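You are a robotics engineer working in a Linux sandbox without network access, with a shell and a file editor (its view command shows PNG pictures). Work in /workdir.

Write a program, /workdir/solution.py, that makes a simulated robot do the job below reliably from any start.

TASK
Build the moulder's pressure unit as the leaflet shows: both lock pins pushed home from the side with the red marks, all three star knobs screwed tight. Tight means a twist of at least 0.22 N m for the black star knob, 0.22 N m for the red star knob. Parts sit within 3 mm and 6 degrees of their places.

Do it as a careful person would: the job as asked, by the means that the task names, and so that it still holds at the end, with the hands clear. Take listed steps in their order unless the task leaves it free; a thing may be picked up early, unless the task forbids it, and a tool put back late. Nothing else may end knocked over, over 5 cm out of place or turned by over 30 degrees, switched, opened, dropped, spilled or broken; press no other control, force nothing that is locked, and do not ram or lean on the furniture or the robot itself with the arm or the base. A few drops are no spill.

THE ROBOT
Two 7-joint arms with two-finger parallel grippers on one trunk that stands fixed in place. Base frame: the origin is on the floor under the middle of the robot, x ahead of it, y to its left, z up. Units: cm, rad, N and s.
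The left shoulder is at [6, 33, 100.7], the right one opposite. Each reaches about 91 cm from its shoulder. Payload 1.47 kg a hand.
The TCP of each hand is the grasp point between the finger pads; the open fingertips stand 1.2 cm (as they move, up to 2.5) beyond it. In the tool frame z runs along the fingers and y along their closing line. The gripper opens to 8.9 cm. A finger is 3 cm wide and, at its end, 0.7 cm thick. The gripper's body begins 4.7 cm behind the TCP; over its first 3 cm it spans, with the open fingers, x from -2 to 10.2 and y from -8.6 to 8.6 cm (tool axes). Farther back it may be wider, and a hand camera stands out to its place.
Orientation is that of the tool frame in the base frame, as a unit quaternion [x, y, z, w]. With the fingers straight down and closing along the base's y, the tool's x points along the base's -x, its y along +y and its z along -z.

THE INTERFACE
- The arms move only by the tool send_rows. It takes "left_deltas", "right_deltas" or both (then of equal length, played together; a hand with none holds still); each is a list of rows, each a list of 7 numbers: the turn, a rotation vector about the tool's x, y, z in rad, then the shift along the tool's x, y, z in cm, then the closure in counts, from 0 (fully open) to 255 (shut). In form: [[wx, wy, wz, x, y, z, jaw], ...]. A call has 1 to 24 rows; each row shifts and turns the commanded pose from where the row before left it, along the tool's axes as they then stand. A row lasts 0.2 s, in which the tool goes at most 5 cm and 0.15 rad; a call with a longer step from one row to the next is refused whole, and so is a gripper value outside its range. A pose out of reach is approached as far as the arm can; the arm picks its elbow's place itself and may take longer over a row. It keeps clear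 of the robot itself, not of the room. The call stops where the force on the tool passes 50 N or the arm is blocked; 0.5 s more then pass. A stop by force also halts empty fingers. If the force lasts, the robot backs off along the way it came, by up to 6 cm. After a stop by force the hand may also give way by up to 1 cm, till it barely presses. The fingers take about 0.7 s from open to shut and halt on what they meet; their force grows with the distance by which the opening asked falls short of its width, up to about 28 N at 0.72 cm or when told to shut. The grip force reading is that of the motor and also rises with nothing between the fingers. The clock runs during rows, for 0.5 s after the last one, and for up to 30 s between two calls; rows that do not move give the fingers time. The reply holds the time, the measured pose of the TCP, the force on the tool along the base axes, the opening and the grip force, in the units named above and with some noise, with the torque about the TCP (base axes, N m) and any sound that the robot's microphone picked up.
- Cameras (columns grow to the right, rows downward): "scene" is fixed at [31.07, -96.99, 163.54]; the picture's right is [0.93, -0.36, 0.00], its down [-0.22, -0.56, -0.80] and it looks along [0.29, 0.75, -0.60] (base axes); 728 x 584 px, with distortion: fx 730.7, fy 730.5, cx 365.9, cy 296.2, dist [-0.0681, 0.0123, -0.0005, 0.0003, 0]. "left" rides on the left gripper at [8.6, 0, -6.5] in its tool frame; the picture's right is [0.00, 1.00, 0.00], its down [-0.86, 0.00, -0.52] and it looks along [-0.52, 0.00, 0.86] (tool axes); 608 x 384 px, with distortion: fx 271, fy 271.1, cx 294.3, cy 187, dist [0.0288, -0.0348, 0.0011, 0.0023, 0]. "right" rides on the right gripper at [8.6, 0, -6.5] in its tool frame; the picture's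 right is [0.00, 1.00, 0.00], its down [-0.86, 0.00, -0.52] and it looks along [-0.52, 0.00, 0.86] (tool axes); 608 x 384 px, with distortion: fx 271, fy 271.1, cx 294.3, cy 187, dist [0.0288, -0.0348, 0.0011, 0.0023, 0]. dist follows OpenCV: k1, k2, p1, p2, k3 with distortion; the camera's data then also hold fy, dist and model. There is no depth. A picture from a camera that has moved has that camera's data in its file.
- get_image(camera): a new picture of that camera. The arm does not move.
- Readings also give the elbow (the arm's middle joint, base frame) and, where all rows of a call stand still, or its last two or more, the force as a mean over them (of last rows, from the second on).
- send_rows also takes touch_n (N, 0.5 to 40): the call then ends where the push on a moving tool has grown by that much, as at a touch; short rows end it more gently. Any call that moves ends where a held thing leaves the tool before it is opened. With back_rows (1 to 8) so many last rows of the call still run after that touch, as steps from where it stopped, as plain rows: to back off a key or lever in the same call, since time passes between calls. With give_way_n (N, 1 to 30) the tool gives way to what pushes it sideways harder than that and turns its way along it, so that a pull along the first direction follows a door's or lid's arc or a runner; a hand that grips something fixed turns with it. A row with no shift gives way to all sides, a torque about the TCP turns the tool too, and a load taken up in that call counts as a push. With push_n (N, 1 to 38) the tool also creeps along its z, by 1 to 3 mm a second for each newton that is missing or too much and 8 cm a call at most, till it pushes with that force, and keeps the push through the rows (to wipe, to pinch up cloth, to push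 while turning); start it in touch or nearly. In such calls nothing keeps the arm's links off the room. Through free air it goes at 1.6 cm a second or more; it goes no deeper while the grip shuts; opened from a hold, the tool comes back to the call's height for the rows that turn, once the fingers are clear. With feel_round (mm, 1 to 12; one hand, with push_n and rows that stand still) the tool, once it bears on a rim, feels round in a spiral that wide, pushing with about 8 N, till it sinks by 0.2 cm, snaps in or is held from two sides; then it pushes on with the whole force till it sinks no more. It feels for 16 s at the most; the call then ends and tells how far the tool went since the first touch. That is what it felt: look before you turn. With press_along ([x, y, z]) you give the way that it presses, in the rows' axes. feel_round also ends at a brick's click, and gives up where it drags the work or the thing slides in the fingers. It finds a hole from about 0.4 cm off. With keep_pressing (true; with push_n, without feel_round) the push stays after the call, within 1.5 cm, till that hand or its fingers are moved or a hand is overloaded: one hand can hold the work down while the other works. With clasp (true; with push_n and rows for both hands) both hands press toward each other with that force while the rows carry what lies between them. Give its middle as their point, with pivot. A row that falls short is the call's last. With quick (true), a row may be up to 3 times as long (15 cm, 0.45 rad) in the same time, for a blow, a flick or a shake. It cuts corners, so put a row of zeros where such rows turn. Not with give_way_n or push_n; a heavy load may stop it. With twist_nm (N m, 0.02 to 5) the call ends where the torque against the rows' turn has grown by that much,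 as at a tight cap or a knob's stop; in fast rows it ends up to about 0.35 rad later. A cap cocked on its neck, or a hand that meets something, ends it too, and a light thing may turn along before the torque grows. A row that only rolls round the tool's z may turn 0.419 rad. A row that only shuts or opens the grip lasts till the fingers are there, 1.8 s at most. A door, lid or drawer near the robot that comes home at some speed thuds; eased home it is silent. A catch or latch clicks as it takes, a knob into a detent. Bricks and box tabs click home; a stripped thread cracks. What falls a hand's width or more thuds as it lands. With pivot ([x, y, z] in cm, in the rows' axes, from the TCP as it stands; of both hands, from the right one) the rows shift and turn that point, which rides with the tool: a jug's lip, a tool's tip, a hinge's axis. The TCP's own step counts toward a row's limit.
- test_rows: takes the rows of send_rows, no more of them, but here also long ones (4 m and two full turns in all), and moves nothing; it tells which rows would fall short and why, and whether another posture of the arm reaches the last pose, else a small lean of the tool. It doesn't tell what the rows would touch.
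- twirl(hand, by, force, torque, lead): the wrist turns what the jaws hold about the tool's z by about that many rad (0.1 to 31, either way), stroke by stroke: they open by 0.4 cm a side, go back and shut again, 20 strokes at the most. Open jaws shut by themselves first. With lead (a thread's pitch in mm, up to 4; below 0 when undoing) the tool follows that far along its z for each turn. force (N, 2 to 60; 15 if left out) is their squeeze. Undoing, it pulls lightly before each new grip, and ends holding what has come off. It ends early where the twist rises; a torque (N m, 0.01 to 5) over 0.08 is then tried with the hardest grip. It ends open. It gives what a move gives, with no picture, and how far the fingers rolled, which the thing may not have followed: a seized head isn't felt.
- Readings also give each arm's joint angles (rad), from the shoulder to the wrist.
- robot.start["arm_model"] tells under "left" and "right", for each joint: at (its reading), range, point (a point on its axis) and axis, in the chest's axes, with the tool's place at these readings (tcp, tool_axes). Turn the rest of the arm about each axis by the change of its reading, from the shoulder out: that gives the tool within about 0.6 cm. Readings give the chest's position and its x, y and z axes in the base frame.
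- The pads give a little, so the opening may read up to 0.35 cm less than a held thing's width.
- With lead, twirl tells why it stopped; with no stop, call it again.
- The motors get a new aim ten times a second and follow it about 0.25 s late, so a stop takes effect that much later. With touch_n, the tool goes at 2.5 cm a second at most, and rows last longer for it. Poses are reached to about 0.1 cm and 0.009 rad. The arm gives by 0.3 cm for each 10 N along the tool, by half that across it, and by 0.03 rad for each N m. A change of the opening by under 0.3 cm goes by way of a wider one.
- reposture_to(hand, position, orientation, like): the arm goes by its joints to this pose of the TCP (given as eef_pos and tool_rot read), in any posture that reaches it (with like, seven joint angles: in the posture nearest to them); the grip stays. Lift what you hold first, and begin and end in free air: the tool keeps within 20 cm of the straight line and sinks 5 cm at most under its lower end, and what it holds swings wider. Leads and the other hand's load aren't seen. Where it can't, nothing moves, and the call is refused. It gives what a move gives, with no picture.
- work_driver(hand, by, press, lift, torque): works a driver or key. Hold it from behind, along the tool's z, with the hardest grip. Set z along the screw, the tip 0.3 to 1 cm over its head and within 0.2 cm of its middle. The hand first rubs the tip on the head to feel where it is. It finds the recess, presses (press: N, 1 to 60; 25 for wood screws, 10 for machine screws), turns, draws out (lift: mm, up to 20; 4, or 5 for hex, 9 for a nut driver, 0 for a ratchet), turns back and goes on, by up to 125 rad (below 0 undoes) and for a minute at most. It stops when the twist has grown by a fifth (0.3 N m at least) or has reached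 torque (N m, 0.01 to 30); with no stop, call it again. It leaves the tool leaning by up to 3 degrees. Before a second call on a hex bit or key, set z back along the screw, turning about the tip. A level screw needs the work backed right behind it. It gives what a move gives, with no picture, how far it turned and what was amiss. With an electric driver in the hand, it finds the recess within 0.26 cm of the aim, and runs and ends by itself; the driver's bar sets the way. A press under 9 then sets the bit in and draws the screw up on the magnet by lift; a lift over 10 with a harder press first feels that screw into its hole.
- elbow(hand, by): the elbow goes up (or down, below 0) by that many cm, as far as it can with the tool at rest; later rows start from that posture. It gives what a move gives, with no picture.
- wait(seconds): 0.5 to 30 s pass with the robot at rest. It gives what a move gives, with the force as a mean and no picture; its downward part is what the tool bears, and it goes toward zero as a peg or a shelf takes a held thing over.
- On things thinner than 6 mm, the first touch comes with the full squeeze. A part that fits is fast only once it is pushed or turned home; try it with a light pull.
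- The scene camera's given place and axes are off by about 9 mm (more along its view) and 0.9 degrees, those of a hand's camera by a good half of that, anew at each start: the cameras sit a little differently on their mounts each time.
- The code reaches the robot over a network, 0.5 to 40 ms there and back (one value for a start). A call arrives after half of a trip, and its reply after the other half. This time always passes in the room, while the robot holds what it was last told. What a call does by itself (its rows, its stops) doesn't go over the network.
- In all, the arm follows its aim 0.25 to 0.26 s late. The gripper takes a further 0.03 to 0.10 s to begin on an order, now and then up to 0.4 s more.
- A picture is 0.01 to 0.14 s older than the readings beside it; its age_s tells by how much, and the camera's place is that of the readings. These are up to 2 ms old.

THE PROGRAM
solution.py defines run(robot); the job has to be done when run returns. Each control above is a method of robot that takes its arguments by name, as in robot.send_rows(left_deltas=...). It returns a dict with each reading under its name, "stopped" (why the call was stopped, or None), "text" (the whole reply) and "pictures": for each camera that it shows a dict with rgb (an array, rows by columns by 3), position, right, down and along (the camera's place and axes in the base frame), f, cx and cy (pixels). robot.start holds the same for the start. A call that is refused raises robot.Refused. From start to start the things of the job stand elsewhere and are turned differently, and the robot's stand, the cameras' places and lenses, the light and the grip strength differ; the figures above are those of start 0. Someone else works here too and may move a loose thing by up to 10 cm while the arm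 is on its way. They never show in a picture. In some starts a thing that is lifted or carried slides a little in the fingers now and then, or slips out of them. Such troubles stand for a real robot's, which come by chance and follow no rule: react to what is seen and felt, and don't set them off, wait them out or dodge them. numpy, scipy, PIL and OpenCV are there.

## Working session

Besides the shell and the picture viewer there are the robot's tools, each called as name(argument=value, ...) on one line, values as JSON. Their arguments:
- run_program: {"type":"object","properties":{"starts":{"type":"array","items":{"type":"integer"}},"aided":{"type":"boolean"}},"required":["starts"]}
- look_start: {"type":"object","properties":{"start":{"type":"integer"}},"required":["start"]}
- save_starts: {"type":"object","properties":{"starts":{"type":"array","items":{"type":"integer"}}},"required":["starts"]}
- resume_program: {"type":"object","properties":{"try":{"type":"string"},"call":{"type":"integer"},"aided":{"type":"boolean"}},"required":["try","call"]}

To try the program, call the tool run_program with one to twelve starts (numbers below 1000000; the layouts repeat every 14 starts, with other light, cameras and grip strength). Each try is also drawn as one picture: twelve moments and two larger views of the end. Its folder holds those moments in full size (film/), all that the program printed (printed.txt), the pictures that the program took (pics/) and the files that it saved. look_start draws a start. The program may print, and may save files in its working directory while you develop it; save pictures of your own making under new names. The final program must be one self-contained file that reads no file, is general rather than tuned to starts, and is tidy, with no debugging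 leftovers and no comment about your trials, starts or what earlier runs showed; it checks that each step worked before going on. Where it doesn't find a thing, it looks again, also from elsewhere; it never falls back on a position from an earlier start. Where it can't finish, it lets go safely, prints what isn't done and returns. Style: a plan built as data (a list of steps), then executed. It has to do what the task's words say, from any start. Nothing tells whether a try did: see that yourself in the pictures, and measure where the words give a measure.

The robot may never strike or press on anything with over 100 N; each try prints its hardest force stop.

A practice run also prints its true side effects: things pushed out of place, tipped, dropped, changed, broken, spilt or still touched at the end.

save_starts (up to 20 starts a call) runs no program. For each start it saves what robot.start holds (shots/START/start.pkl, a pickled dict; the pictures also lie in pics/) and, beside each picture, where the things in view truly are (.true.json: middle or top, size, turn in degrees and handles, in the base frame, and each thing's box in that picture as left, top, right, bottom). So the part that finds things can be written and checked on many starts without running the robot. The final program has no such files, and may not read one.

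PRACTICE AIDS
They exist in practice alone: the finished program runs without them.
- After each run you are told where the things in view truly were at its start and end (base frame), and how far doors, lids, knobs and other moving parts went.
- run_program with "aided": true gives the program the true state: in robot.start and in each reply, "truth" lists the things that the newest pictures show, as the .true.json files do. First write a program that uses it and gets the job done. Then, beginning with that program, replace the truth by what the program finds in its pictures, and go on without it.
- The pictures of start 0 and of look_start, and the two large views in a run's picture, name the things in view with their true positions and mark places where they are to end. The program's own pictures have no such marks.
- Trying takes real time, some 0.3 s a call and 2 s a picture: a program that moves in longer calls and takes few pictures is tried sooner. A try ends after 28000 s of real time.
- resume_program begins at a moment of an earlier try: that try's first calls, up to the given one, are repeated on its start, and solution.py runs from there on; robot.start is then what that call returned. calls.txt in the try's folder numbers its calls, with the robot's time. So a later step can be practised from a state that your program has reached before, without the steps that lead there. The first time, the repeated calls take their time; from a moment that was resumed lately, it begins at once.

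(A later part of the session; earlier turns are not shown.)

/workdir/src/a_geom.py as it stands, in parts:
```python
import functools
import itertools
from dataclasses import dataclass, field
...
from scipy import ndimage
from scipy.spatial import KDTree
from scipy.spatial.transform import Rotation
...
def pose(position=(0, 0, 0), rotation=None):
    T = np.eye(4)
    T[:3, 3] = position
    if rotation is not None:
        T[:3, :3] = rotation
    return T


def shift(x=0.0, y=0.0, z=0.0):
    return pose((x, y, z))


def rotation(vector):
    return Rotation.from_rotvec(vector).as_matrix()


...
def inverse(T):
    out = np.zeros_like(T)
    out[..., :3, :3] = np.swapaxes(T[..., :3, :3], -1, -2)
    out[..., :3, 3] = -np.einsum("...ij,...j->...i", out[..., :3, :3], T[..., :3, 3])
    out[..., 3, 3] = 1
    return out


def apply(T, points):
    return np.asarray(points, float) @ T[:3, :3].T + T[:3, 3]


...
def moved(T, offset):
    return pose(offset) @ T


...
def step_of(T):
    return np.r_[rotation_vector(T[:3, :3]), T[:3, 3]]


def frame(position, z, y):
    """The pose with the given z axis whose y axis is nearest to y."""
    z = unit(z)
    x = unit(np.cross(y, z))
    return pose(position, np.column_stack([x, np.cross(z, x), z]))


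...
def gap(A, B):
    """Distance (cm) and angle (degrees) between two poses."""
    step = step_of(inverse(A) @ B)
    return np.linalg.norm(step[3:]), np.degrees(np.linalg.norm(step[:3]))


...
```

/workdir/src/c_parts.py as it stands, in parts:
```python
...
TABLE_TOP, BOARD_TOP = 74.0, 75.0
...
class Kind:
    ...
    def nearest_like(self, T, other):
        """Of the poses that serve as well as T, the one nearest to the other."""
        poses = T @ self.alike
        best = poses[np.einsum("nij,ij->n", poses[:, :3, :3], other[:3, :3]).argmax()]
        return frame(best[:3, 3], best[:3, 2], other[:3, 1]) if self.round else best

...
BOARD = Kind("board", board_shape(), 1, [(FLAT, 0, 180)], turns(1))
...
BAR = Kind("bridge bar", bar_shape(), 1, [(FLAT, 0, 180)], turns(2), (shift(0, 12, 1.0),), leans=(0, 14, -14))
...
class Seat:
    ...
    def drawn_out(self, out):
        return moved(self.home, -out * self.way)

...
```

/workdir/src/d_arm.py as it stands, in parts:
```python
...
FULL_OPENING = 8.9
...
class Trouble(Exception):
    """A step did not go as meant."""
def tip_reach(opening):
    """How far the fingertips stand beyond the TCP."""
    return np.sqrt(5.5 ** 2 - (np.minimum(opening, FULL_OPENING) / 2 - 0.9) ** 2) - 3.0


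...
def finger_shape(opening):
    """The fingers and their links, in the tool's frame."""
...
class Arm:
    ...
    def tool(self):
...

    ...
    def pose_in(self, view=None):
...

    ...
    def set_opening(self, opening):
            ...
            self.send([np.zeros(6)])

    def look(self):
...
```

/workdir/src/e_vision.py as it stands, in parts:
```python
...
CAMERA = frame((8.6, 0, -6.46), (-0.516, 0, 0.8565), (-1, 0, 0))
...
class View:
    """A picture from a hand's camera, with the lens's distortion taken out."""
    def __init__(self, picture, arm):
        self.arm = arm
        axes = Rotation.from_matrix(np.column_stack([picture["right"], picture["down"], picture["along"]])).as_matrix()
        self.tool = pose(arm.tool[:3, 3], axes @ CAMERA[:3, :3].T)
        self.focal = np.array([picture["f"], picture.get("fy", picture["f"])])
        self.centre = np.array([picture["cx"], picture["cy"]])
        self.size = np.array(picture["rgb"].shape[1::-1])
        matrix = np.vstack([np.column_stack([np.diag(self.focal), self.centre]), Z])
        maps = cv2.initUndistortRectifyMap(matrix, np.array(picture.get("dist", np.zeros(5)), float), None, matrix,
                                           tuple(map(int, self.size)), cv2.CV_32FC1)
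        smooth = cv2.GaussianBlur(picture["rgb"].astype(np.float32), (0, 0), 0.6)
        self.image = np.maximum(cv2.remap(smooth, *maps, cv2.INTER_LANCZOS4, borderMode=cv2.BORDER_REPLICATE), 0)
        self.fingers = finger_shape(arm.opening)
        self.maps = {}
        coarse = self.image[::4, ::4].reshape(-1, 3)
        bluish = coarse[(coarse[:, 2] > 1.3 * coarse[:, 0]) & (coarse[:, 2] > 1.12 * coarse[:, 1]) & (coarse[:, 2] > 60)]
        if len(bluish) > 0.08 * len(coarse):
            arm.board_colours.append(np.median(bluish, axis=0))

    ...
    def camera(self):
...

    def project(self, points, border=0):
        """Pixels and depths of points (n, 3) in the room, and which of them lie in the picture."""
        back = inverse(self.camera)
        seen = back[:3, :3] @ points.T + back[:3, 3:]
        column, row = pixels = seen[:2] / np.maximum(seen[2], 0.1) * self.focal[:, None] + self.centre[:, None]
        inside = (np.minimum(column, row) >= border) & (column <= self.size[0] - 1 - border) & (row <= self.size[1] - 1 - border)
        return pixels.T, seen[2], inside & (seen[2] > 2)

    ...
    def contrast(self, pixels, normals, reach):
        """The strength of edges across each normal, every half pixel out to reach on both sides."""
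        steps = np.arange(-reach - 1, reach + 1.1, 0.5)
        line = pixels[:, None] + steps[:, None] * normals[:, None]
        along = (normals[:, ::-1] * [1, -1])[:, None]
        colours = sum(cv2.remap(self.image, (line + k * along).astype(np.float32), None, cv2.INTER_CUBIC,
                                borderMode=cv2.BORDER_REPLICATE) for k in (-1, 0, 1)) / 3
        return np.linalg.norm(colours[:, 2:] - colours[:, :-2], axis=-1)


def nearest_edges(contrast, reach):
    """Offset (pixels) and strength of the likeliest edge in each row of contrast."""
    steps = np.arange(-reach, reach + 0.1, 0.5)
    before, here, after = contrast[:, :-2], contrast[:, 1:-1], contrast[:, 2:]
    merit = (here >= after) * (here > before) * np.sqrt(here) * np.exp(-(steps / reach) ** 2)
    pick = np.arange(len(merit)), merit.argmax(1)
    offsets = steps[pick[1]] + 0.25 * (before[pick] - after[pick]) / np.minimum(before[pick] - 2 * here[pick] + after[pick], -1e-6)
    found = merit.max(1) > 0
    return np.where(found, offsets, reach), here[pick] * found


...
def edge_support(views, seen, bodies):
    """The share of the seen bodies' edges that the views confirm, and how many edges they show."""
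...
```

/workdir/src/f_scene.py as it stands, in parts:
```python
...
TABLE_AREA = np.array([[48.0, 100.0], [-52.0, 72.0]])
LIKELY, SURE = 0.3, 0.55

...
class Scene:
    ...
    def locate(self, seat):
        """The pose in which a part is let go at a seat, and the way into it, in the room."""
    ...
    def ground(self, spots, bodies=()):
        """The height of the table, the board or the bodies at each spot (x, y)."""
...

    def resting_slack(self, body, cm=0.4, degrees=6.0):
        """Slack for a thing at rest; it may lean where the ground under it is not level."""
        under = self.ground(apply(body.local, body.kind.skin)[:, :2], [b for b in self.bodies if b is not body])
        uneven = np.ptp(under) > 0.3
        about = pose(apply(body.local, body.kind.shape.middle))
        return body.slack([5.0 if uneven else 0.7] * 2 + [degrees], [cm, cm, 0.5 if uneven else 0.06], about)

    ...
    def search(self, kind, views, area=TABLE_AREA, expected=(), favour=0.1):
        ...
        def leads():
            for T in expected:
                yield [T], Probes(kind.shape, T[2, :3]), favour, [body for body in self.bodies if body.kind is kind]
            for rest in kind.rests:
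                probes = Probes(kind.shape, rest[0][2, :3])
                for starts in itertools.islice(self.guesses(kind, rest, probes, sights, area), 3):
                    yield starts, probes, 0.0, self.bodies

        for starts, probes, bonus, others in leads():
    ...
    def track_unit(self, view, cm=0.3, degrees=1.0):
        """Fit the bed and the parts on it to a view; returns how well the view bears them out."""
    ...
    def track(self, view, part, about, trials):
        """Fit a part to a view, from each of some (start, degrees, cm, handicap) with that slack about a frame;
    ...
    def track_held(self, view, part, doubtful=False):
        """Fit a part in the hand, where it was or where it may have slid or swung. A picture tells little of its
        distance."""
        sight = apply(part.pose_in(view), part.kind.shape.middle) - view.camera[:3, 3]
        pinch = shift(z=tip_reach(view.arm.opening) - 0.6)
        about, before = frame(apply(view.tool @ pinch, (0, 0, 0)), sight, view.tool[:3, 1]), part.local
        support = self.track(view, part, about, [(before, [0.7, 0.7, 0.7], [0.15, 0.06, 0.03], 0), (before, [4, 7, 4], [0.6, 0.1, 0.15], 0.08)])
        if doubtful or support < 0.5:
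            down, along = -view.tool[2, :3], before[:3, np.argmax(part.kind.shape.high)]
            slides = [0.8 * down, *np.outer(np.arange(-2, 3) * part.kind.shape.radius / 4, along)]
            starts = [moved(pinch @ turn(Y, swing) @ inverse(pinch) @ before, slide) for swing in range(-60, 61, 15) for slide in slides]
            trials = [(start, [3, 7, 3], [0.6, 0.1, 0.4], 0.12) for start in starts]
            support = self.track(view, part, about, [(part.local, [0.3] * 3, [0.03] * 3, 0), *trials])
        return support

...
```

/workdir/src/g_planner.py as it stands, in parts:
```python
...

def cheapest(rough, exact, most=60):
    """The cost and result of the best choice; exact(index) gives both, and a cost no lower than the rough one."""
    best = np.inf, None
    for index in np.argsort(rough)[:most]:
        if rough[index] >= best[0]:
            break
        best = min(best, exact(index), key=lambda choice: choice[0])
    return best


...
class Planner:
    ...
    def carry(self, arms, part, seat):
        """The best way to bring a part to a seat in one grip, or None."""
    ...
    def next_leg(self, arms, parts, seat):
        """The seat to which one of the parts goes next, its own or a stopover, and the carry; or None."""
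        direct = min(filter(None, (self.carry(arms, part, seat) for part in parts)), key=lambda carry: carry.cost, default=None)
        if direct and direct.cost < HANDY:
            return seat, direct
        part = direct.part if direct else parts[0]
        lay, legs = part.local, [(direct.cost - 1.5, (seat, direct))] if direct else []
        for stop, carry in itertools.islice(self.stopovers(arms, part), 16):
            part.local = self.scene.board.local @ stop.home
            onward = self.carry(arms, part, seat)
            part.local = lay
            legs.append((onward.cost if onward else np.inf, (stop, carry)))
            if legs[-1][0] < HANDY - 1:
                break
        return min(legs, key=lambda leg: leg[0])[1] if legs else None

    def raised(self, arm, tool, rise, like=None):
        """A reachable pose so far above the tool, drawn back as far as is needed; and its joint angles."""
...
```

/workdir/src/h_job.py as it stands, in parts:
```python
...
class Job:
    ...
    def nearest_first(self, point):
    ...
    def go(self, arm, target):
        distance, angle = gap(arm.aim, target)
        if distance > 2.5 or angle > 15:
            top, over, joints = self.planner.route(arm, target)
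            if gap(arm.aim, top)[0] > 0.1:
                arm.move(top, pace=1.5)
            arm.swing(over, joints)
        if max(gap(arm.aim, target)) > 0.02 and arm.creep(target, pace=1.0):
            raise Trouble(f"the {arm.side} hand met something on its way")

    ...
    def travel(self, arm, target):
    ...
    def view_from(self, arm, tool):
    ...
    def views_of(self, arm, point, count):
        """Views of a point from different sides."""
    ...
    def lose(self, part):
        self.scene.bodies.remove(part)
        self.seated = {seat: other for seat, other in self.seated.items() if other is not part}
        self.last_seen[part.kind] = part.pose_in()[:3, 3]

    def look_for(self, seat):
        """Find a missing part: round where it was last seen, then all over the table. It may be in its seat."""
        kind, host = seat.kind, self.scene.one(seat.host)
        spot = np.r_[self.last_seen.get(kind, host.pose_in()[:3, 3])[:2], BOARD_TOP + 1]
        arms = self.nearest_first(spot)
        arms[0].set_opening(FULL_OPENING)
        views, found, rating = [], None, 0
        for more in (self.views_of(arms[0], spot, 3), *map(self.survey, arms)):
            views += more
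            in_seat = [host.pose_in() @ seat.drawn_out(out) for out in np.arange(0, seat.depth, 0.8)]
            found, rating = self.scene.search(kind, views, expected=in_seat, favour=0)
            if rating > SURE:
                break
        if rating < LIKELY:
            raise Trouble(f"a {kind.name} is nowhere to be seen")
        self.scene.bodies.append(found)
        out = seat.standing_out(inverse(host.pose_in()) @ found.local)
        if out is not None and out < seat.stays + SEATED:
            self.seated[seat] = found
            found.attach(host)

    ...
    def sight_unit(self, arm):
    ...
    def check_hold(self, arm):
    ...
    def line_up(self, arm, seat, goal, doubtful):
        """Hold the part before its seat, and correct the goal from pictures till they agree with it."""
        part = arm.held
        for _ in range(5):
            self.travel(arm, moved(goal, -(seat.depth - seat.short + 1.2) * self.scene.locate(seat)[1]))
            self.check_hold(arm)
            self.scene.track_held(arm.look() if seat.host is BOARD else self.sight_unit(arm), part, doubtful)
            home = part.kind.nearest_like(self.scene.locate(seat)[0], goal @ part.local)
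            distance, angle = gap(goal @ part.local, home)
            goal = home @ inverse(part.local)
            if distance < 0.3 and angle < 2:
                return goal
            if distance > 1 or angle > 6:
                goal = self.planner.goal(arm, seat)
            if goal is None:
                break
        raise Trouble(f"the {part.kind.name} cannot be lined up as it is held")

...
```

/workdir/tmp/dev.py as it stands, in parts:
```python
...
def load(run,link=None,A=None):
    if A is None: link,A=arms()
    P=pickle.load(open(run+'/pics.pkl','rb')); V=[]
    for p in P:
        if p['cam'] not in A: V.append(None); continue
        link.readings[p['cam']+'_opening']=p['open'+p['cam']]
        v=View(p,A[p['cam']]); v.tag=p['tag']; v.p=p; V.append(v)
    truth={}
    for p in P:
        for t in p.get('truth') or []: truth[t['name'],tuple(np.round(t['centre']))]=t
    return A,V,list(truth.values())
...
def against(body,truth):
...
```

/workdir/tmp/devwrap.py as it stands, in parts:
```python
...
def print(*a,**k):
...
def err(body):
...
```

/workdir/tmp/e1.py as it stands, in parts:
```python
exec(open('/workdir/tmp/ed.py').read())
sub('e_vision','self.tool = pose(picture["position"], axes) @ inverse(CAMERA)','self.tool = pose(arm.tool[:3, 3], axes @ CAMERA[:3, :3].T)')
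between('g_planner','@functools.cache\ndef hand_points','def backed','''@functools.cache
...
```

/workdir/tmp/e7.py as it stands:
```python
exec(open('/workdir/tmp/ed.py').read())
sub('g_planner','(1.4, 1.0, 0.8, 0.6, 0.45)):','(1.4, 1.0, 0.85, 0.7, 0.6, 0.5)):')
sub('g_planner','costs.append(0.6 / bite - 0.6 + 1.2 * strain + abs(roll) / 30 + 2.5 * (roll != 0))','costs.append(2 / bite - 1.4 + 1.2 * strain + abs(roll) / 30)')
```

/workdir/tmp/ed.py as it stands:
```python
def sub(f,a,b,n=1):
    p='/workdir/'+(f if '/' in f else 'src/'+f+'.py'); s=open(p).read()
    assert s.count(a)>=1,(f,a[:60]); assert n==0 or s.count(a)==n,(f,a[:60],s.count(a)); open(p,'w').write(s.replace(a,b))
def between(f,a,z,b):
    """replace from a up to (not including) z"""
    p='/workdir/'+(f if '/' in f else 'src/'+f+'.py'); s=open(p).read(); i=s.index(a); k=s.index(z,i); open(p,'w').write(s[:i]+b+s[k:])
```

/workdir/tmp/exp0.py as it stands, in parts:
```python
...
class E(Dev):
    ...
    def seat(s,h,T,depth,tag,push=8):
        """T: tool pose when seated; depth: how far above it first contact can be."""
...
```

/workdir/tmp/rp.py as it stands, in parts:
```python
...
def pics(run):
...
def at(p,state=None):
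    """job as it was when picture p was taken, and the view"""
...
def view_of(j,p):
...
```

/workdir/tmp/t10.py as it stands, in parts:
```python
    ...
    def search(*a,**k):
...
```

```bash
cd /workdir && cat runs/01[67]_start*/log.txt | grep ' search ' | python -c "
import sys,re,collections
d=collections.defaultdict(list)
for l in sys.stdin:
    m=re.search(r'search (.*) #\d+ ([\d.]+)',l); d[m[1]].append(float(m[2]))
for k,v in d.items(): print(k,sorted(v))
"; sed -n '/== 2 /,$p' runs/017_start29/log.txt | cut -c1-150 | head -12; cat tmp/t10.py
```

```text
upright [0.68, 0.7, 0.7, 0.72, 0.73, 0.77, 0.8, 0.84, 0.85, 0.86, 0.86, 0.86, 0.88, 0.88, 0.93, 0.93, 0.94]
lock pin [0.79, 0.79, 0.81, 0.82, 0.82, 0.83, 0.83, 0.85, 0.86, 0.92, 0.92, 0.95]
side guide [0.8, 0.89, 0.91, 0.91, 0.94, 0.95, 0.95, 0.96, 0.96, 0.97, 0.98, 0.98, 1.0, 1.02]
pressure plate [0.39, 0.84, 0.88, 0.91, 0.93, 0.93, 0.94]
gap sleeve [0.76, 0.82, 0.82, 0.84, 0.87, 0.88, 0.89, 0.94]
bridge bar [0.51, 0.52, 0.55, 0.85, 0.89, 0.89, 0.94, 0.96, 0.96, 0.96, 0.97, 0.97, 0.98, 0.99, 0.99, 1.0, 1.01]
washer [0.89, 0.91, 0.93, 0.94, 0.99, 0.99]
black star knob [0.42, 0.52, 0.56, 0.81, 0.96, 0.99, 1.01, 1.01]
red star knob [0.83, 0.91, 0.99]
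[70 113s] == 2 stand upright 1 real 151
[70 113s]  pick upright right 0.1 at [ 59.46 -14.5   75.03] (20,-0 h72) (20,0 h65)
[77 125s]   search upright #18 0.94 (array([ 59.49, -14.53,  75.02]), 'err[ 0.   -0.01  0.07] t0/0 y0.6')
[80 130s]    shut 2.59 before [ 0.04  0.03 -0.03] after [ 0.15 -0.34  0.    0.06  0.   -0.02] F [-0.6 -1.  -0.7]
[80 130s]   picked 2.59
[86 137s]   unit #19 0.95 moved [-0.01 -0.01 -0.01 -0.03] err[ 0.11 -0.   -0.02] t0/0 y-0.1
[86 137s]   held #19 0.66 d[0.07 0.03 0.09] r[-1.   4.8 -0.4] err[ 0.07  0.1  -0.03] t5/1 y0.0 open 2.59
[89 139s]   unit #20 0.94 moved [-0.05 -0.02 -0.    0.01] err[ 0.1   0.02 -0.01] t0/0 y-0.1
[89 139s]   held #20 0.61 d[-0.    0.03 -0.  ] r[-0.2 -0.  -0.1] err[ 0.02  0.15 -0.07] t1/4 y0.0 open 2.59
[91 142s]    touch 4 short [ 0.03 -0.    3.03] F [ 0.7 -0.3  0. ]
[93 145s]   press_in False off [-0.06 -0.    3.96] F [-0.9 -0.1 -0.9] M [ 0.    0.   -0.01]
[96 147s]   unit #21 0.95 moved [-0.    0.02  0.    0.01] err[ 0.11  0.   -0.01] t0/0 y-0.1
exec(open('/workdir/tmp/dev.py').read())
OUT={}
for L in eval(sys.argv[1]):
    A,V,truth=load(RUNS[L]); S=Scene(); T0=time.time()
    vs=[v for v in V if v.tag=='survey']
    pad=S.find_pad([v for v in vs if v.arm.side=='left']); t=[t for t in truth if 'bed' in t['name']][0]
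    o=f"pad {pad.local[:2,3]-t['centre'][:2]} {(yaw_of(pad.local)-t['yaw']+90)%180-90:.0f} "
    bv=[v for v in V if v.tag in('survey','bed')]
    bed=S.calibrate(bv,pad); S.bodies.append(bed)
    o+=f"bed {against(bed,truth)[0]} {(yaw_of(bed.local)-t['yaw']+180)%360-180:.1f} sup {[round(edge_support([v for v in bv if v.arm is a and np.linalg.norm(v.camera[:3,3]-pad.local[:3,3])<42],bed,())[0],2) for a in A.values()]} "
    S.find_board(vs); t=[t for t in truth if 'board' in t['name']][0]
    o+=f"board {S.board.local[:2,3]-t['centre'][:2]} {yaw_of(S.board.local):.1f} "
    rs=[]; old=S.search
    def search(*a,**k):
        b,r=old(*a,**k); rs.append(r); return b,r
    S.search=search; S.add_parts(vs); del S.search
    o+=f"n{len(S.bodies)} min {min(rs):.2f} "
    for b in S.bodies[1:]:
        e,tl,tt,yw=against(b,truth)
        if np.abs(e).max()>0.2 or abs(tl-tt)>2.5 or abs(yw)>1.5: o+=f"<{b.kind.name} e{e} t{tl:.0f}/{tt} y{yw:.1f}> "
    print(L,'%.0fs'%(time.time()-T0),o.replace('np.float64',''),flush=True)
    pickle.dump((S.board.local,[(b.kind.name,b.local) for b in S.bodies],{s:a.camera.local for s,a in A.items()}),open(f'/workdir/tmp/scene{L}.pkl','wb'))
```

```bash
cd /workdir && export OMP_NUM_THREADS=1 OPENBLAS_NUM_THREADS=1 && sed -n '/== 2 /,$p' runs/017_start29/log.txt | cut -c1-150 | grep -E 'held|press' | tail -n +3; for s in 31 38 36 34; do echo "- $s"; sed -n '/== 2 /,$p' runs/017_start$s/log.txt | cut -c1-150 | grep -E 'held|press|pick up'; done; cat tmp/zoom.py; python tmp/zoom.py 017_start29:19 017_start29:20 017_start29:21
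```

```text
[93 145s]   press_in False off [-0.06 -0.    3.96] F [-0.9 -0.1 -0.9] M [ 0.    0.   -0.01]
[96 147s]   held #21 0.59 d[0.   0.01 0.  ] r[-0.1  0.1 -0.1] err[0.05 0.12 0.01] t0/4 y0.0 open 2.59
[100 153s]   press_in False off [-0.01  0.1   3.87] F [ 0.1  0.4 -0.1] M [ 0.    0.01 -0.01]
[103 154s]   held #22 0.64 d[0.01 0.01 0.01] r[ 0.   0.2 -0.1] err[ 0.04  0.07 -0.04] t0/5 y0.7 open 2.59
[107 160s]   press_in False off [0.13 0.07 3.92] F [ 0.4  0.1 -1.8] M [-0.02 -0.01  0.02]
[110 162s]   held #23 0.68 d[0.01 0.02 0.  ] r[-0.1  0.2 -0.2] err[ 0.07  0.08 -0.  ] t1/5 y0.3 open 2.59
[114 170s]   press_in False off [-0.11  0.03  3.87] F [-0.5  0.4 -0.6] M [ 0.01  0.   -0.05]
[117 172s]   held #24 0.64 d[ 0.   -0.01  0.  ] r[ 0.1  0.1 -0.1] err[ 0.07  0.13 -0.03] t0/5 y1.0 open 2.59
[121 178s]   press_in False off [ 0.09 -0.06  3.95] F [ 0.1 -0.1 -1.5] M [0.02 0.01 0.02]
[124 180s]   held #25 0.60 d[ 0.    0.02 -0.  ] r[-0.2 -0.  -0.1] err[ 0.09  0.1  -0.05] t0/5 y1.1 open 2.59
[128 186s]   press_in False off [-0.03  0.09  3.8 ] F [-0.3  0.4  0. ] M [-0.03 -0.01 -0.01]
[131 188s]   held #26 0.68 d[ 0.   -0.01 -0.  ] r[ 0.1 -0.  -0.1] err[ 0.14  0.09 -0.02] t0/5 y0.7 open 2.59
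[135 194s]   press_in False off [-0.12 -0.05  3.79] F [ 1.1 -0.8 -1.3] M [-0.03 -0.01  0.  ]
[138 195s]   held #27 0.64 d[-0.01 -0.04 -0.  ] r[ 0.5 -0.1  0.1] err[ 0.08  0.14 -0.05] t1/5 y1.2 open 2.59
[142 201s]   press_in False off [0.02 0.07 3.87] F [-0.4  0.  -1.6] M [0.01 0.02 0.04]
[145 203s]   held #28 0.71 d[0.   0.02 0.  ] r[-0.3 -0.  -0.1] err[ 0.04  0.15 -0.03] t0/5 y0.7 open 2.59
[149 211s]   press_in True off [ 0.12 -0.05  0.01] F [-3.9 -2.2 11.3] M [0.08 0.03 0.07]
- 31
[95 164s]  pick upright right 0.0 at [ 59.49 -14.54  75.  ] (20,-0 h71) (20,0 h-38)
[111 190s]   held #23 0.69 d[-0. -0.  0.] r[0.2 0.5 0.2] err[ 0.1  -0.06  0.  ] t1/2 y0.3 open 2.61
[115 195s]   press_in False off [-0.07 -0.02  4.03] F [ 0.   0.4 -1.1] M [ 0.    0.02 -0.01]
[118 197s]   held #24 0.70 d[0.03 0.   0.03] r[-0.  -0.   0.1] err[ 0.14  0.01 -0.03] t0/3 y0.3 open 2.61
[122 203s]   press_in False off [ 0.01 -0.05  3.9 ] F [ 0.   0.  -1.6] M [0.02 0.01 0.01]
[125 204s]   held #25 0.65 d[ 0.01 -0.    0.01] r[ 0.  -0.2  0.1] err[ 0.14 -0.04 -0.02] t0/4 y0.2 open 2.61
[129 212s]   press_in True off [0.02 0.07 0.06] F [-1.6 -0.4  2.8] M [-0.03  0.03  0.  ]
- 38
[66 112s]  pick upright left 0.1 at [ 59.45 -10.97  75.  ] (20,0 h-50) (20,0 h-65)
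[81 136s]   held #18 0.80 d[-0.13  0.02  0.05] r[ 0.8 -0.7 -0.2] err[-0.05  0.05 -0.09] t1/1 y0.7 open 2.6
[83 140s]   press_in True off [ 0.    0.05 -0.13] F [-1.3 -0.2  2.8] M [-0.01 -0.02  0.  ]
- 36
[71 128s]  pick upright left 0.0 at [ 59.11 -16.63  75.01] (20,-0 h-47) (20,0 h-61)
[86 154s]   held #19 0.67 d[0.2  0.06 0.22] r[ 0.4  2.8 -0.1] err[-0.08 -0.27  0.25] t3/0 y-0.1 open 2.6
[89 156s]   held #20 0.68 d[-0.01 -0.04 -0.  ] r[ 0.5 -0.2  0.2] err[ 0.04 -0.24  0.17] t1/4 y0.4 open 2.6
[93 162s]   press_in False off [ 0.07 -0.1   3.87] F [-0.4  0.  -1.9] M [-0.01 -0.02  0.02]
[96 164s]   held #21 0.77 d[ 0.   -0.06  0.  ] r[0.7 0.  0.4] err[ 0.01 -0.23  0.21] t1/3 y0.3 open 2.6
[100 170s]   press_in False off [0.02 0.01 3.9 ] F [-0.5  0.  -0.4] M [-0.01  0.    0.  ]
[103 172s]   held #22 0.77 d[ 0. -0.  0.] r[0.  0.1 0.2] err[ 0.03 -0.3   0.24] t0/3 y0.2 open 2.6
[107 177s]   press_in False off [0.12 0.1  3.87] F [ 0.2 -0.8 -0.7] M [-0.02  0.01 -0.02]
[110 179s]   held #23 0.73 d[0. 0. 0.] r[-0.1  0.   0.1] err[ 0.07 -0.23  0.2 ] t0/3 y0.1 open 2.6
[114 187s]   press_in False off [-0.19  0.02  3.82] F [-1.7  0.  -1.2] M [-0.02 -0.02  0.01]
[117 189s]   held #24 0.76 d[-0.   -0.01 -0.  ] r[ 0.1 -0.1  0.1] err[ 0.08 -0.27  0.23] t0/3 y-0.7 open 2.6
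[121 195s]   press_in False off [-0.09  0.14  3.91] F [-0.2  0.1 -1.4] M [0.02 0.   0.01]
[124 197s]   held #25 0.73 d[-0.  0.  0.] r[-0.1 -0.   0.1] err[ 0.08 -0.29  0.17] t0/3 y-0.3 open 2.6
[128 203s]   press_in False off [-0.02 -0.02  3.86] F [ 0.3 -0.3 -1.9] M [-0.01 -0.01  0.  ]
[131 205s]   held #26 0.70 d[-0.01  0.   -0.  ] r[-0.  -0.2  0.1] err[ 0.07 -0.22  0.21] t0/3 y-0.3 open 2.6
[135 211s]   press_in False off [-0.07 -0.02  3.82] F [ 0.  -0.2 -1.3] M [ 0.    0.   -0.02]
[138 212s]   held #27 0.73 d[ 0. -0.  0.] r[-0.   0.1  0.1] err[ 0.05 -0.28  0.24] t0/3 y-0.3 open 2.6
[142 218s]   press_in False off [0.   0.1  3.92] F [ 0.6 -0.4 -1.7] M [-0.01  0.    0.  ]
[145 220s]   held #28 0.74 d[-0.  0.  0.] r[-0.  -0.   0.1] err[ 0.04 -0.27  0.18] t0/4 y-0.3 open 2.6
[149 228s]   press_in True off [ 0.12 -0.06  0.22] F [ 0.8 -1.   0.5] M [-0.11  0.   -0.01]
- 34
[67 111s]  pick upright right 0.0 at [59.45 -4.38 75.  ] (21,-1 h60) (20,0 h49)
[83 138s]   held #18 0.67 d[-0.04  0.05 -0.03] r[-0.6  0.4 -0.1] err[ 0.04 -0.   -0.06] t1/1 y0.5 open 2.62
[87 146s]   press_in True off [0.   0.07 0.  ] F [1.8 1.5 3.8] M [ 0.12 -0.09  0.06]
exec(open('/workdir/tmp/rp.py').read())
def crop(j,v,bodies,centre,half=(75,95),s=3,label=''):
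    c=v.project(np.array([centre]))[0][0]; x0,y0=np.round(c-half).astype(int)
    M=np.array([[s,0,-(x0-.5)*s-.5],[0,s,-(y0-.5)*s-.5]],float)
    im=cv2.warpAffine(np.clip(v.image*1.25,0,255).astype(np.uint8)[...,::-1],M,(2*half[0]*s,2*half[1]*s),flags=cv2.INTER_CUBIC)
    for b in bodies:
        for u in v.edges(b,j.scene.bodies)[1]: cv2.circle(im,tuple(np.round((M@np.r_[u,1])*16).astype(int)),14,(0,255,255),-1,cv2.LINE_AA,4)
    cv2.putText(im,label,(5,20),0,0.6,(255,255,255),2); return im
if __name__=='__main__':
    ims=[]
    for a in sys.argv[1:]:
        run,n=a.split(':'); P=pics(run); n=int(n)
        for st in (P[n]['state'],P[n+1]['state']):
            j,v=at(P[n]); arm=v.arm; part=arm.held
            if st is not P[n]['state']:
                j.scene.track_unit(v); j.scene.track_held(v,part)
            ims.append(crop(j,v,[part],apply(part.pose_in(v),part.kind.shape.middle),label=a))
    sheet(ims,4)
```

View /workdir/tmp/a.png

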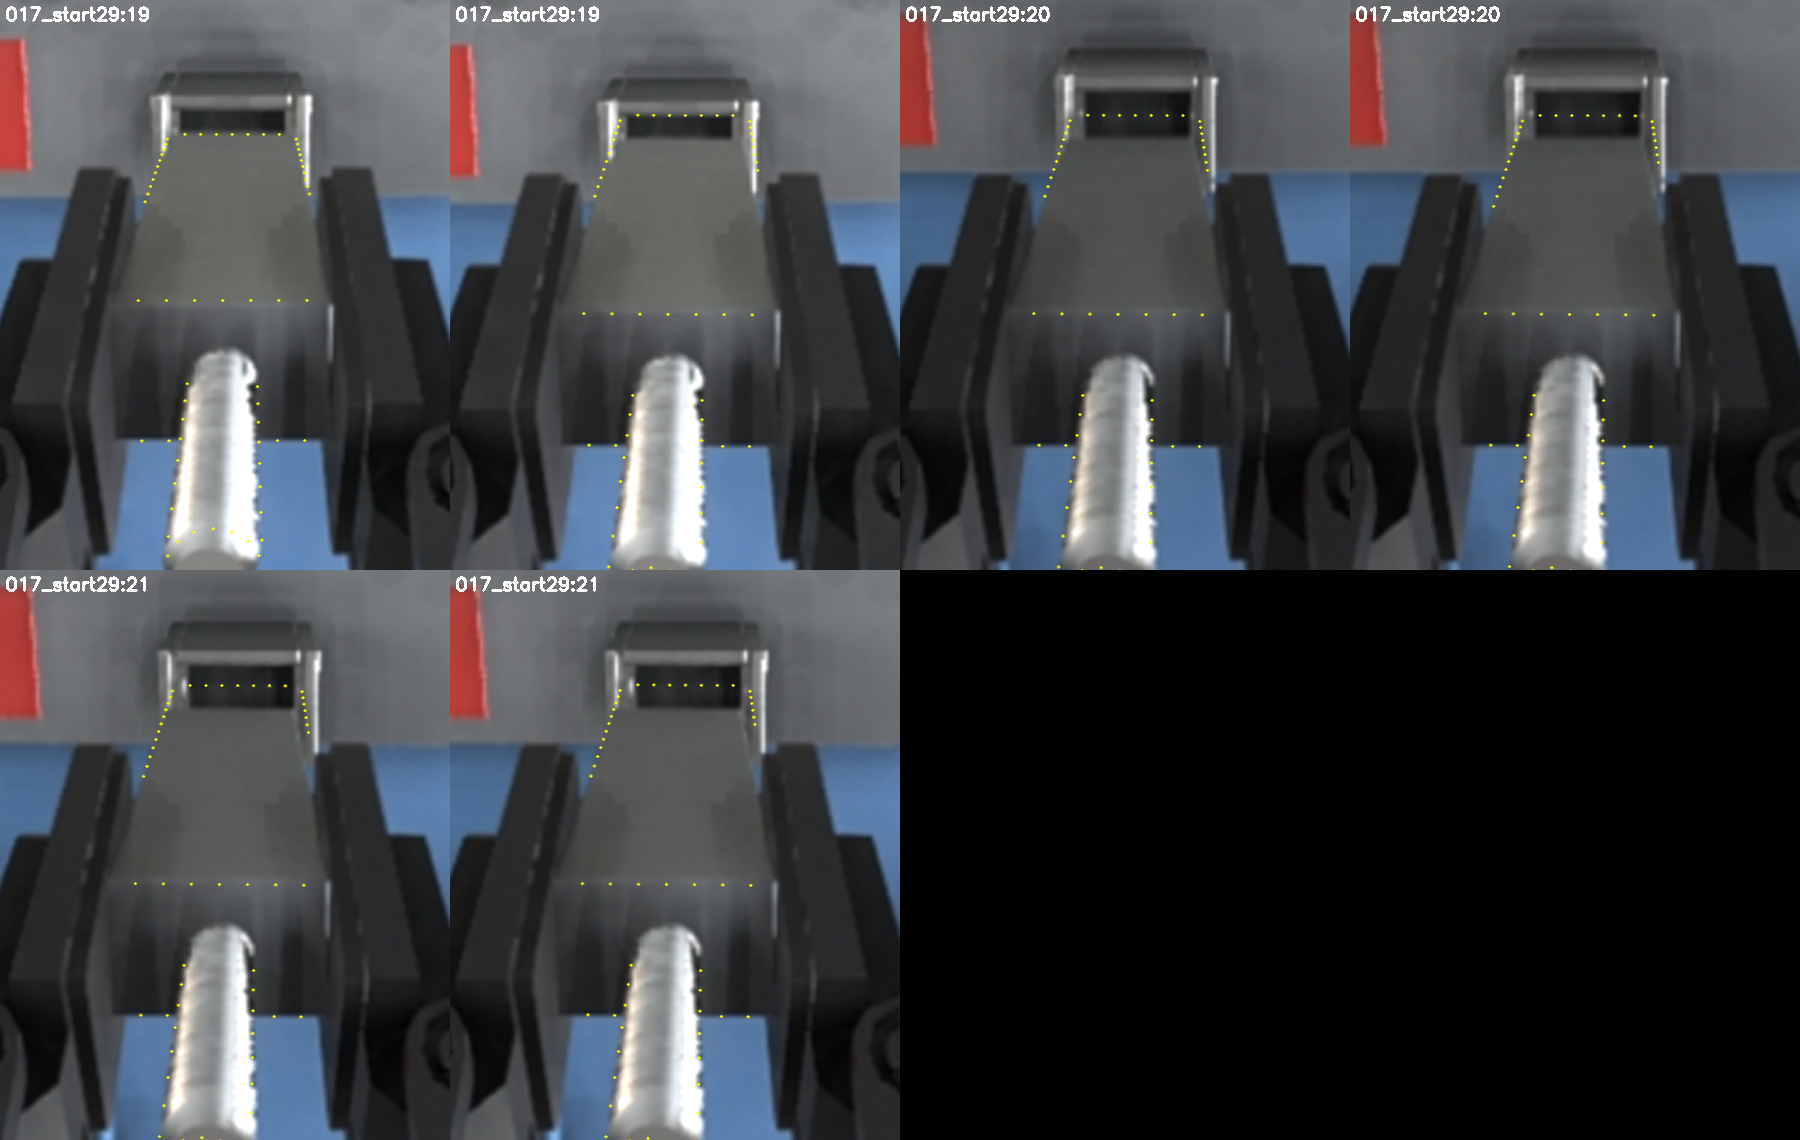

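```bash
cd /workdir && export OMP_NUM_THREADS=1 OPENBLAS_NUM_THREADS=1 && cat > tmp/t23.py <<'E'
exec(open('/workdir/tmp/rp.py').read())
P=pics('017_start29'); print([t for t in P[19]['truth'] if 'upr' in t['name']])
for run,n in (('017_start29',19),('017_start36',19),('017_start31',23)):
    P=pics(run); j,v=at(P[n]); part=v.arm.held; S=j.scene; S.track_unit(v); before=part.local
    sight = apply(part.pose_in(v), part.kind.shape.middle) - v.camera[:3, 3]
    pinch = shift(z=tip_reach(v.arm.opening) - 0.6); about=frame(apply(v.tool @ pinch, (0, 0, 0)), sight, v.tool[:3, 1])
    t=min([t for t in P[n]['truth'] if 'upr' in t['name']],key=lambda t:np.linalg.norm(t['centre']-part.pose_in()[:3,3]))
    def rep(s): 
        T=part.pose_in(v); print('  ',s,'sup %.2f n %.0f'%edge_support([v],[part],S.bodies),'err(tool)',(apply(T,part.kind.shape.middle)-t['centre'])@v.tool[:3,:3],'rot',np.degrees(step_of(part.local@inverse(before))[:3]),t['tilt'])
    print(run,'cam',step_of(inverse(CAMERA)@v.arm.camera.local)*np.r_[[57]*3,1,1,1]); rep('prior')
    for tr in [(before, [0.7, 0.7, 0.7], [0.15, 0.06, 0.03], 0),(before, [0.7, 0.7, 0.7], [0.15, 0.06, 0.15], 0), (before, [4, 7, 4], [0.6, 0.1, 0.15], 0.08)]:
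        S.track(v,part,about,[tr]); rep('')
E
python tmp/t23.py
```

```text
[{'name': 'bridge upright', 'centre': [65.5, -5.6, 85.5], 'size': [1.8, 2.6, 10.5], 'yaw': -90.0, 'tilt': 1, 'foot_top_z': [80.2, 90.8]}, {'name': 'bridge upright', 'centre': [59.5, -21.0, 80.2], 'size': [1.8, 2.6, 10.5], 'yaw': -90.0, 'tilt': 0, 'foot_top_z': [75.0, 85.5]}]
017_start29 cam [ 0.54  0.51 -0.06  0.24  0.33 -0.04]
   prior sup 0.51 n 42 err(tool) [ 0.    0.04 -0.02] rot [0. 0. 0.] 1
    sup 0.53 n 41 err(tool) [ 0.01  0.02 -0.01] rot [-0.24  0.11  0.04] 1
    sup 0.55 n 41 err(tool) [-0.03  0.02  0.01] rot [-0.26  0.11  0.03] 1
    sup 0.66 n 40 err(tool) [0.08 0.07 0.06] rot [-1.05  4.81 -0.42] 1
017_start36 cam [ 0.23  0.01 -0.39 -0.06 -0.34 -0.87]
   prior sup 0.47 n 41 err(tool) [ 0.14  0.02 -0.36] rot [0. 0. 0.] 0
    sup 0.57 n 41 err(tool) [ 0.09  0.09 -0.4 ] rot [ 0.26 -0.28  0.15] 0
    sup 0.71 n 42 err(tool) [ 0.14  0.04 -0.12] rot [ 0.62 -0.11  0.21] 0
    sup 0.67 n 41 err(tool) [ 0.34  0.08 -0.14] rot [ 0.35  2.81 -0.1 ] 0
017_start31 cam [-0.   -0.52 -0.33 -0.06 -0.3   0.16]
   prior sup 0.59 n 41 err(tool) [0.1  0.06 0.03] rot [0. 0. 0.] 2
    sup 0.69 n 41 err(tool) [0.1  0.06 0.03] rot [0.17 0.55 0.16] 2
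    sup 0.69 n 41 err(tool) [0.1  0.06 0.03] rot [0.18 0.56 0.16] 2
    sup 0.72 n 41 err(tool) [0.2  0.04 0.04] rot [0.24 2.52 1.1 ] 2
```

```bash
cd /workdir && export OMP_NUM_THREADS=1 OPENBLAS_NUM_THREADS=1 && cat > tmp/e8.py <<'E'
exec(open('/workdir/tmp/ed.py').read())
sub('a_geom','import functools\n','import copy\nimport functools\n')
sub('a_geom','from scipy.spatial import KDTree','from scipy.optimize import linprog\nfrom scipy.spatial import KDTree')
sub('e_vision','''        self.fingers = finger_shape(arm.opening)
''','''        self.images = [self.image]
        self.fingers = finger_shape(arm.opening)
''')
sub('e_vision','''    def project(self, points, border=0):''','''    def against(self, other):
        """This view with only those edges that the other shows at the same pixels: the edges of what is in the hand."""
        view = copy.copy(self)
        view.images = [self.image, other.image]
        return view

    def project(self, points, border=0):''')
between('e_vision','        colours = sum(cv2.remap(self.image','\n\ndef nearest_edges','''        colours = np.array([[cv2.remap(image, (line + k * along).astype(np.float32), None, cv2.INTER_CUBIC, borderMode=cv2.BORDER_REPLICATE)
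                             for k in (-1, 0, 1)] for image in self.images]).mean(1)
        return np.linalg.norm(colours[:, :, 2:] - colours[:, :, :-2], axis=-1).min(0)
''')
sub('f_scene','''    def resting_slack(self''','''    def settled(self, kind, T):
        """The pose in which a thing at about T comes to rest on what is under it."""
        points, middle = apply(T, kind.skin), apply(T, kind.shape.centres[0])
        under = self.ground(points[:, :2], filter(None, [self.board, *self.bodies]))
        levers = np.column_stack([points[:, 1] - middle[1], middle[0] - points[:, 0], np.ones(len(points))])
        *lean, rise = linprog(Z, -levers, points[:, 2] - under, bounds=[(-0.2, 0.2), (-0.2, 0.2), (None, None)]).x
        return pose(middle + rise * Z, rotation((*lean, 0))) @ pose(-middle) @ T

    def resting_slack(self''')
sub('f_scene','''                    yield starts, probes, 0.0, self.bodies
''','''                    propped = [self.settled(kind, T) for T in starts[:4]]
                    yield starts + [T for T, flat in zip(propped, starts) if gap(T, flat)[0] > 0.3], probes, 0.0, self.bodies
''')
sub('f_scene','LIKELY, SURE = 0.3, 0.55','LIKELY, SURE = 0.3, 0.65')
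between('f_scene','        support = self.track(view, part, about, [(before, [0.7','            slides = [','''        down = -view.tool[2, :3] * [1, 0, 1]
        trials = [(before, [0.7, 0.7, 0.7], [0.12, 0.06, 0.05], 0), (before, [4, 7, 4], [0.6, 0.1, 0.15], 0.08)]
        trials += [(moved(before, slide * down), [1, 2, 1], [0.15, 0.06, 0.1], 0.05) for slide in (0.3, 0.6)]
        support = self.track(view, part, about, trials)
        if doubtful or support < 0.45:
            along = before[:3, np.argmax(part.kind.shape.high)]
''')
sub('g_planner','def cheapest(rough, exact, most=60):','def cheapest(rough, exact, most=200):')
sub('g_planner','legs.append((onward.cost if onward else np.inf, (stop, carry)))','legs.append((max(onward.cost, carry.cost - 1) if onward else np.inf, (stop, carry)))')
sub('h_job','if distance > 2.5 or angle > 15:','if np.linalg.norm((target - arm.aim)[:2, 3]) > 2.5 or distance > 6 or angle > 15:')
between('h_job','            self.travel(arm, moved(goal, -(seat.depth - seat.short + 1.2)','            home = part.kind.nearest_like(self.scene.locate','''            ready = moved(goal, -(seat.depth - seat.short + 1.2) * self.scene.locate(seat)[1])
            above = self.view_from(arm, (self.planner.raised(arm, ready, 4) or [ready])[0])
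            self.go(arm, ready)
            self.check_hold(arm)
            view = arm.look() if seat.host is BOARD else self.sight_unit(arm)
            self.scene.track_held(view.against(above), part, doubtful)
''')
sub('h_job','self.last_seen[part.kind] = part.pose_in()[:3, 3]','self.last_seen[part.kind] = part.pose_in()')
between('h_job','        spot = np.r_[self.last_seen.get','        if rating < LIKELY:\n            raise Trouble(f"a {kind','''        last = self.last_seen.get(kind, host.pose_in())
        spot = np.r_[last[:2, 3], BOARD_TOP + 1]
        arms = self.nearest_first(spot)
        arms[0].set_opening(FULL_OPENING)
        expected = [host.pose_in() @ seat.drawn_out(out) for out in np.arange(0, seat.depth, 0.8)]
        expected += [self.scene.settled(kind, last), *(self.scene.board.local @ T for T in kind.holders)]
        views, found, rating = [], None, 0
        for more in (self.views_of(arms[0], spot, 3), *map(self.survey, arms)):
            views += more
            found, rating = self.scene.search(kind, views, expected=expected, favour=0)
            if rating > SURE:
                break
''')
E
python tmp/e8.py && cat > tmp/t24.py <<'E'
exec(open('/workdir/tmp/rp.py').read())
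P=pics('017_start30'); j,v=at(P[19]); S=j.scene
vs=[view_of(j,P[n]) for n in (17,18,19)]
t0=time.time(); b,r=S.search(BAR,vs); print(r,b.local[:3,3],time.time()-t0)
for b in list(S.bodies):
    S.bodies.remove(b); T=S.settled(b.kind,b.local); S.bodies.append(b); print(b.kind.name,'%.2f %.1f'%gap(T,b.local),end='; ')
E
python tmp/t24.py; python tmp/t10.py 'range(0,7)' > tmp/o1.txt & python tmp/t10.py 'range(7,14)' > tmp/o2.txt; wait; cat tmp/o1.txt tmp/o2.txt | sed 's/pad.*board//' | cut -c1-200
```

```text
0.7772912754576333 [81.19  4.47 76.01] 0.7095615863800049
bed 0.00 0.0; pressure plate 0.13 4.8; side guide 0.02 0.4; side guide 0.01 0.2; upright 1.02 0.2; upright 1.04 0.7; lock pin 0.38 11.5; lock pin 0.38 11.5; red star knob 0.02 0.5; black star knob 0.06 1.0; black star knob 0.20 9.3; washer 0.57 11.5; washer 0.56 11.5; gap sleeve 0.01 0.4; Traceback (most recent call last):
  File "/workdir/tmp/t10.py", line 6, in <module>
    pad=S.find_pad([v for v in vs if v.arm.side=='left']); t=[t for t in truth if 'bed' in t['name']][0]
  File "/workdir/src/f_scene.py", line 158, in find_pad
    raise Trouble("the bed is not in sight")
Trouble: the bed is not in sight
Traceback (most recent call last):
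  File "/workdir/tmp/t10.py", line 6, in <module>
    pad=S.find_pad([v for v in vs if v.arm.side=='left']); t=[t for t in truth if 'bed' in t['name']][0]
  File "/workdir/src/f_scene.py", line 158, in find_pad
    raise Trouble("the bed is not in sight")
Trouble: the bed is not in sight
```

```bash
cd /workdir && export OMP_NUM_THREADS=1 OPENBLAS_NUM_THREADS=1 && python - <<'E'
exec(open('/workdir/tmp/ed.py').read())
sub('tmp/dev.py',"        v=View(p,A[p['cam']]);","        link.readings[p['cam']+'_eef_pos']=np.array(p['position'])-np.column_stack([p['right'],p['down'],p['along']])@CAMERA[:3,:3].T@CAMERA[:3,3]\n        v=View(p,A[p['cam']]);")
E
python tmp/t10.py 'range(0,7)' > tmp/o1.txt & python tmp/t10.py 'range(7,14)' > tmp/o2.txt; wait; cat tmp/o1.txt tmp/o2.txt | sed 's/pad.*board//' | cut -c1-200
```

```text
Traceback (most recent call last):
  File "/workdir/tmp/t10.py", line 10, in <module>
    o+=f"bed {against(bed,truth)[0]} {(yaw_of(bed.local)-t['yaw']+180)%360-180:.1f} sup {[round(edge_support([v for v in bv if v.arm is a and np.linalg.norm(v.camera[:3,3]-pad.local[:3,3])<42],bed,())[0],2) for a in A.values()]} "
                                                                                                ~~~~~~~~~~~~^^^^^^^^^^^^^^^^^^^^^^^^^^^^^^^^^^^^^^^^^^^^^^^^^^^^^^^^^^^^^^^^^^^^^^^^^^^^^^^^^^^^^^^^^^^^
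  File "/workdir/src/e_vision.py", line 213, in edge_support
    for view, body in itertools.product(views, seen):
                      ~~~~~~~~~~~~~~~~~^^^^^^^^^^^^^
TypeError: 'Body' object is not iterable
Traceback (most recent call last):
  File "/workdir/tmp/t10.py", line 10, in <module>
    o+=f"bed {against(bed,truth)[0]} {(yaw_of(bed.local)-t['yaw']+180)%360-180:.1f} sup {[round(edge_support([v for v in bv if v.arm is a and np.linalg.norm(v.camera[:3,3]-pad.local[:3,3])<42],bed,())[0],2) for a in A.values()]} "
                                                                                                ~~~~~~~~~~~~^^^^^^^^^^^^^^^^^^^^^^^^^^^^^^^^^^^^^^^^^^^^^^^^^^^^^^^^^^^^^^^^^^^^^^^^^^^^^^^^^^^^^^^^^^^^
  File "/workdir/src/e_vision.py", line 213, in edge_support
    for view, body in itertools.product(views, seen):
                      ~~~~~~~~~~~~~~~~~^^^^^^^^^^^^^
TypeError: 'Body' object is not iterable
```

```bash
cd /workdir && export OMP_NUM_THREADS=1 OPENBLAS_NUM_THREADS=1 && sed -i 's/<42\],bed,())/<42],[bed],())/' tmp/t10.py; python tmp/t10.py 'range(0,7)' > tmp/o1.txt 2>&1 & python tmp/t10.py 'range(7,14)' > tmp/o2.txt 2>&1; wait; cat tmp/o1.txt tmp/o2.txt | sed 's/pad.*board//' | cut -c1-200; python tmp/t22.py '(5,10)'
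```

```text
0 12s  [0.08 0.03] -90.0 n15 min 0.68 
1 11s  [0.05 0.05] -90.0 n15 min 0.66 
2 22s  [0.01 0.08] -90.0 n15 min 0.52 
3 14s  [0.03 0.03] -90.0 n15 min 0.72 
4 25s  [-0.02 -0.01] -90.1 n15 min 0.63 
5 26s  [0.03 0.05] -90.0 n15 min 0.63 
6 21s  [0.02 0.16] -89.9 n15 min 0.58 <upright e[0.   0.04 0.02] t1/0 y-1.8> <red star knob e[0.23 0.09 0.04] t1/0 y0.0> 
7 30s  [-0.05 -0.01] -89.5 n15 min 0.58 <upright e[ 0.   -0.01  0.  ] t0/0 y1.7> 
8 20s  [0.07 0.19] -90.4 n15 min 0.64 
9 18s  [0.03 0.01] -90.0 n15 min 0.61 
10 20s  [-0.03  0.13] -90.0 n15 min 0.59 <upright e[-0.02  0.03  0.04] t1/0 y-2.0> 
11 12s  [0.01 0.14] -90.0 n15 min 0.71 
12 12s  [0.01 0.09] -90.0 n15 min 0.58 
13 11s  [-0.01  0.02] -90.0 n15 min 0.71 
L5 y9 l6.2(-1, 15, 10, 0.5) spare 0.7 | drag 11.5 (20,-10 h-80) [-10.04  -0.32   2.52] 16 then l3.5(0, 9, 20, 0.7) 7s
L10 y15 - | drag 11.8 (10,-9 h-84) [-10.03  -0.3    2.38] 12 then l3.6(0, 9, 20, 0.7) 7s
```

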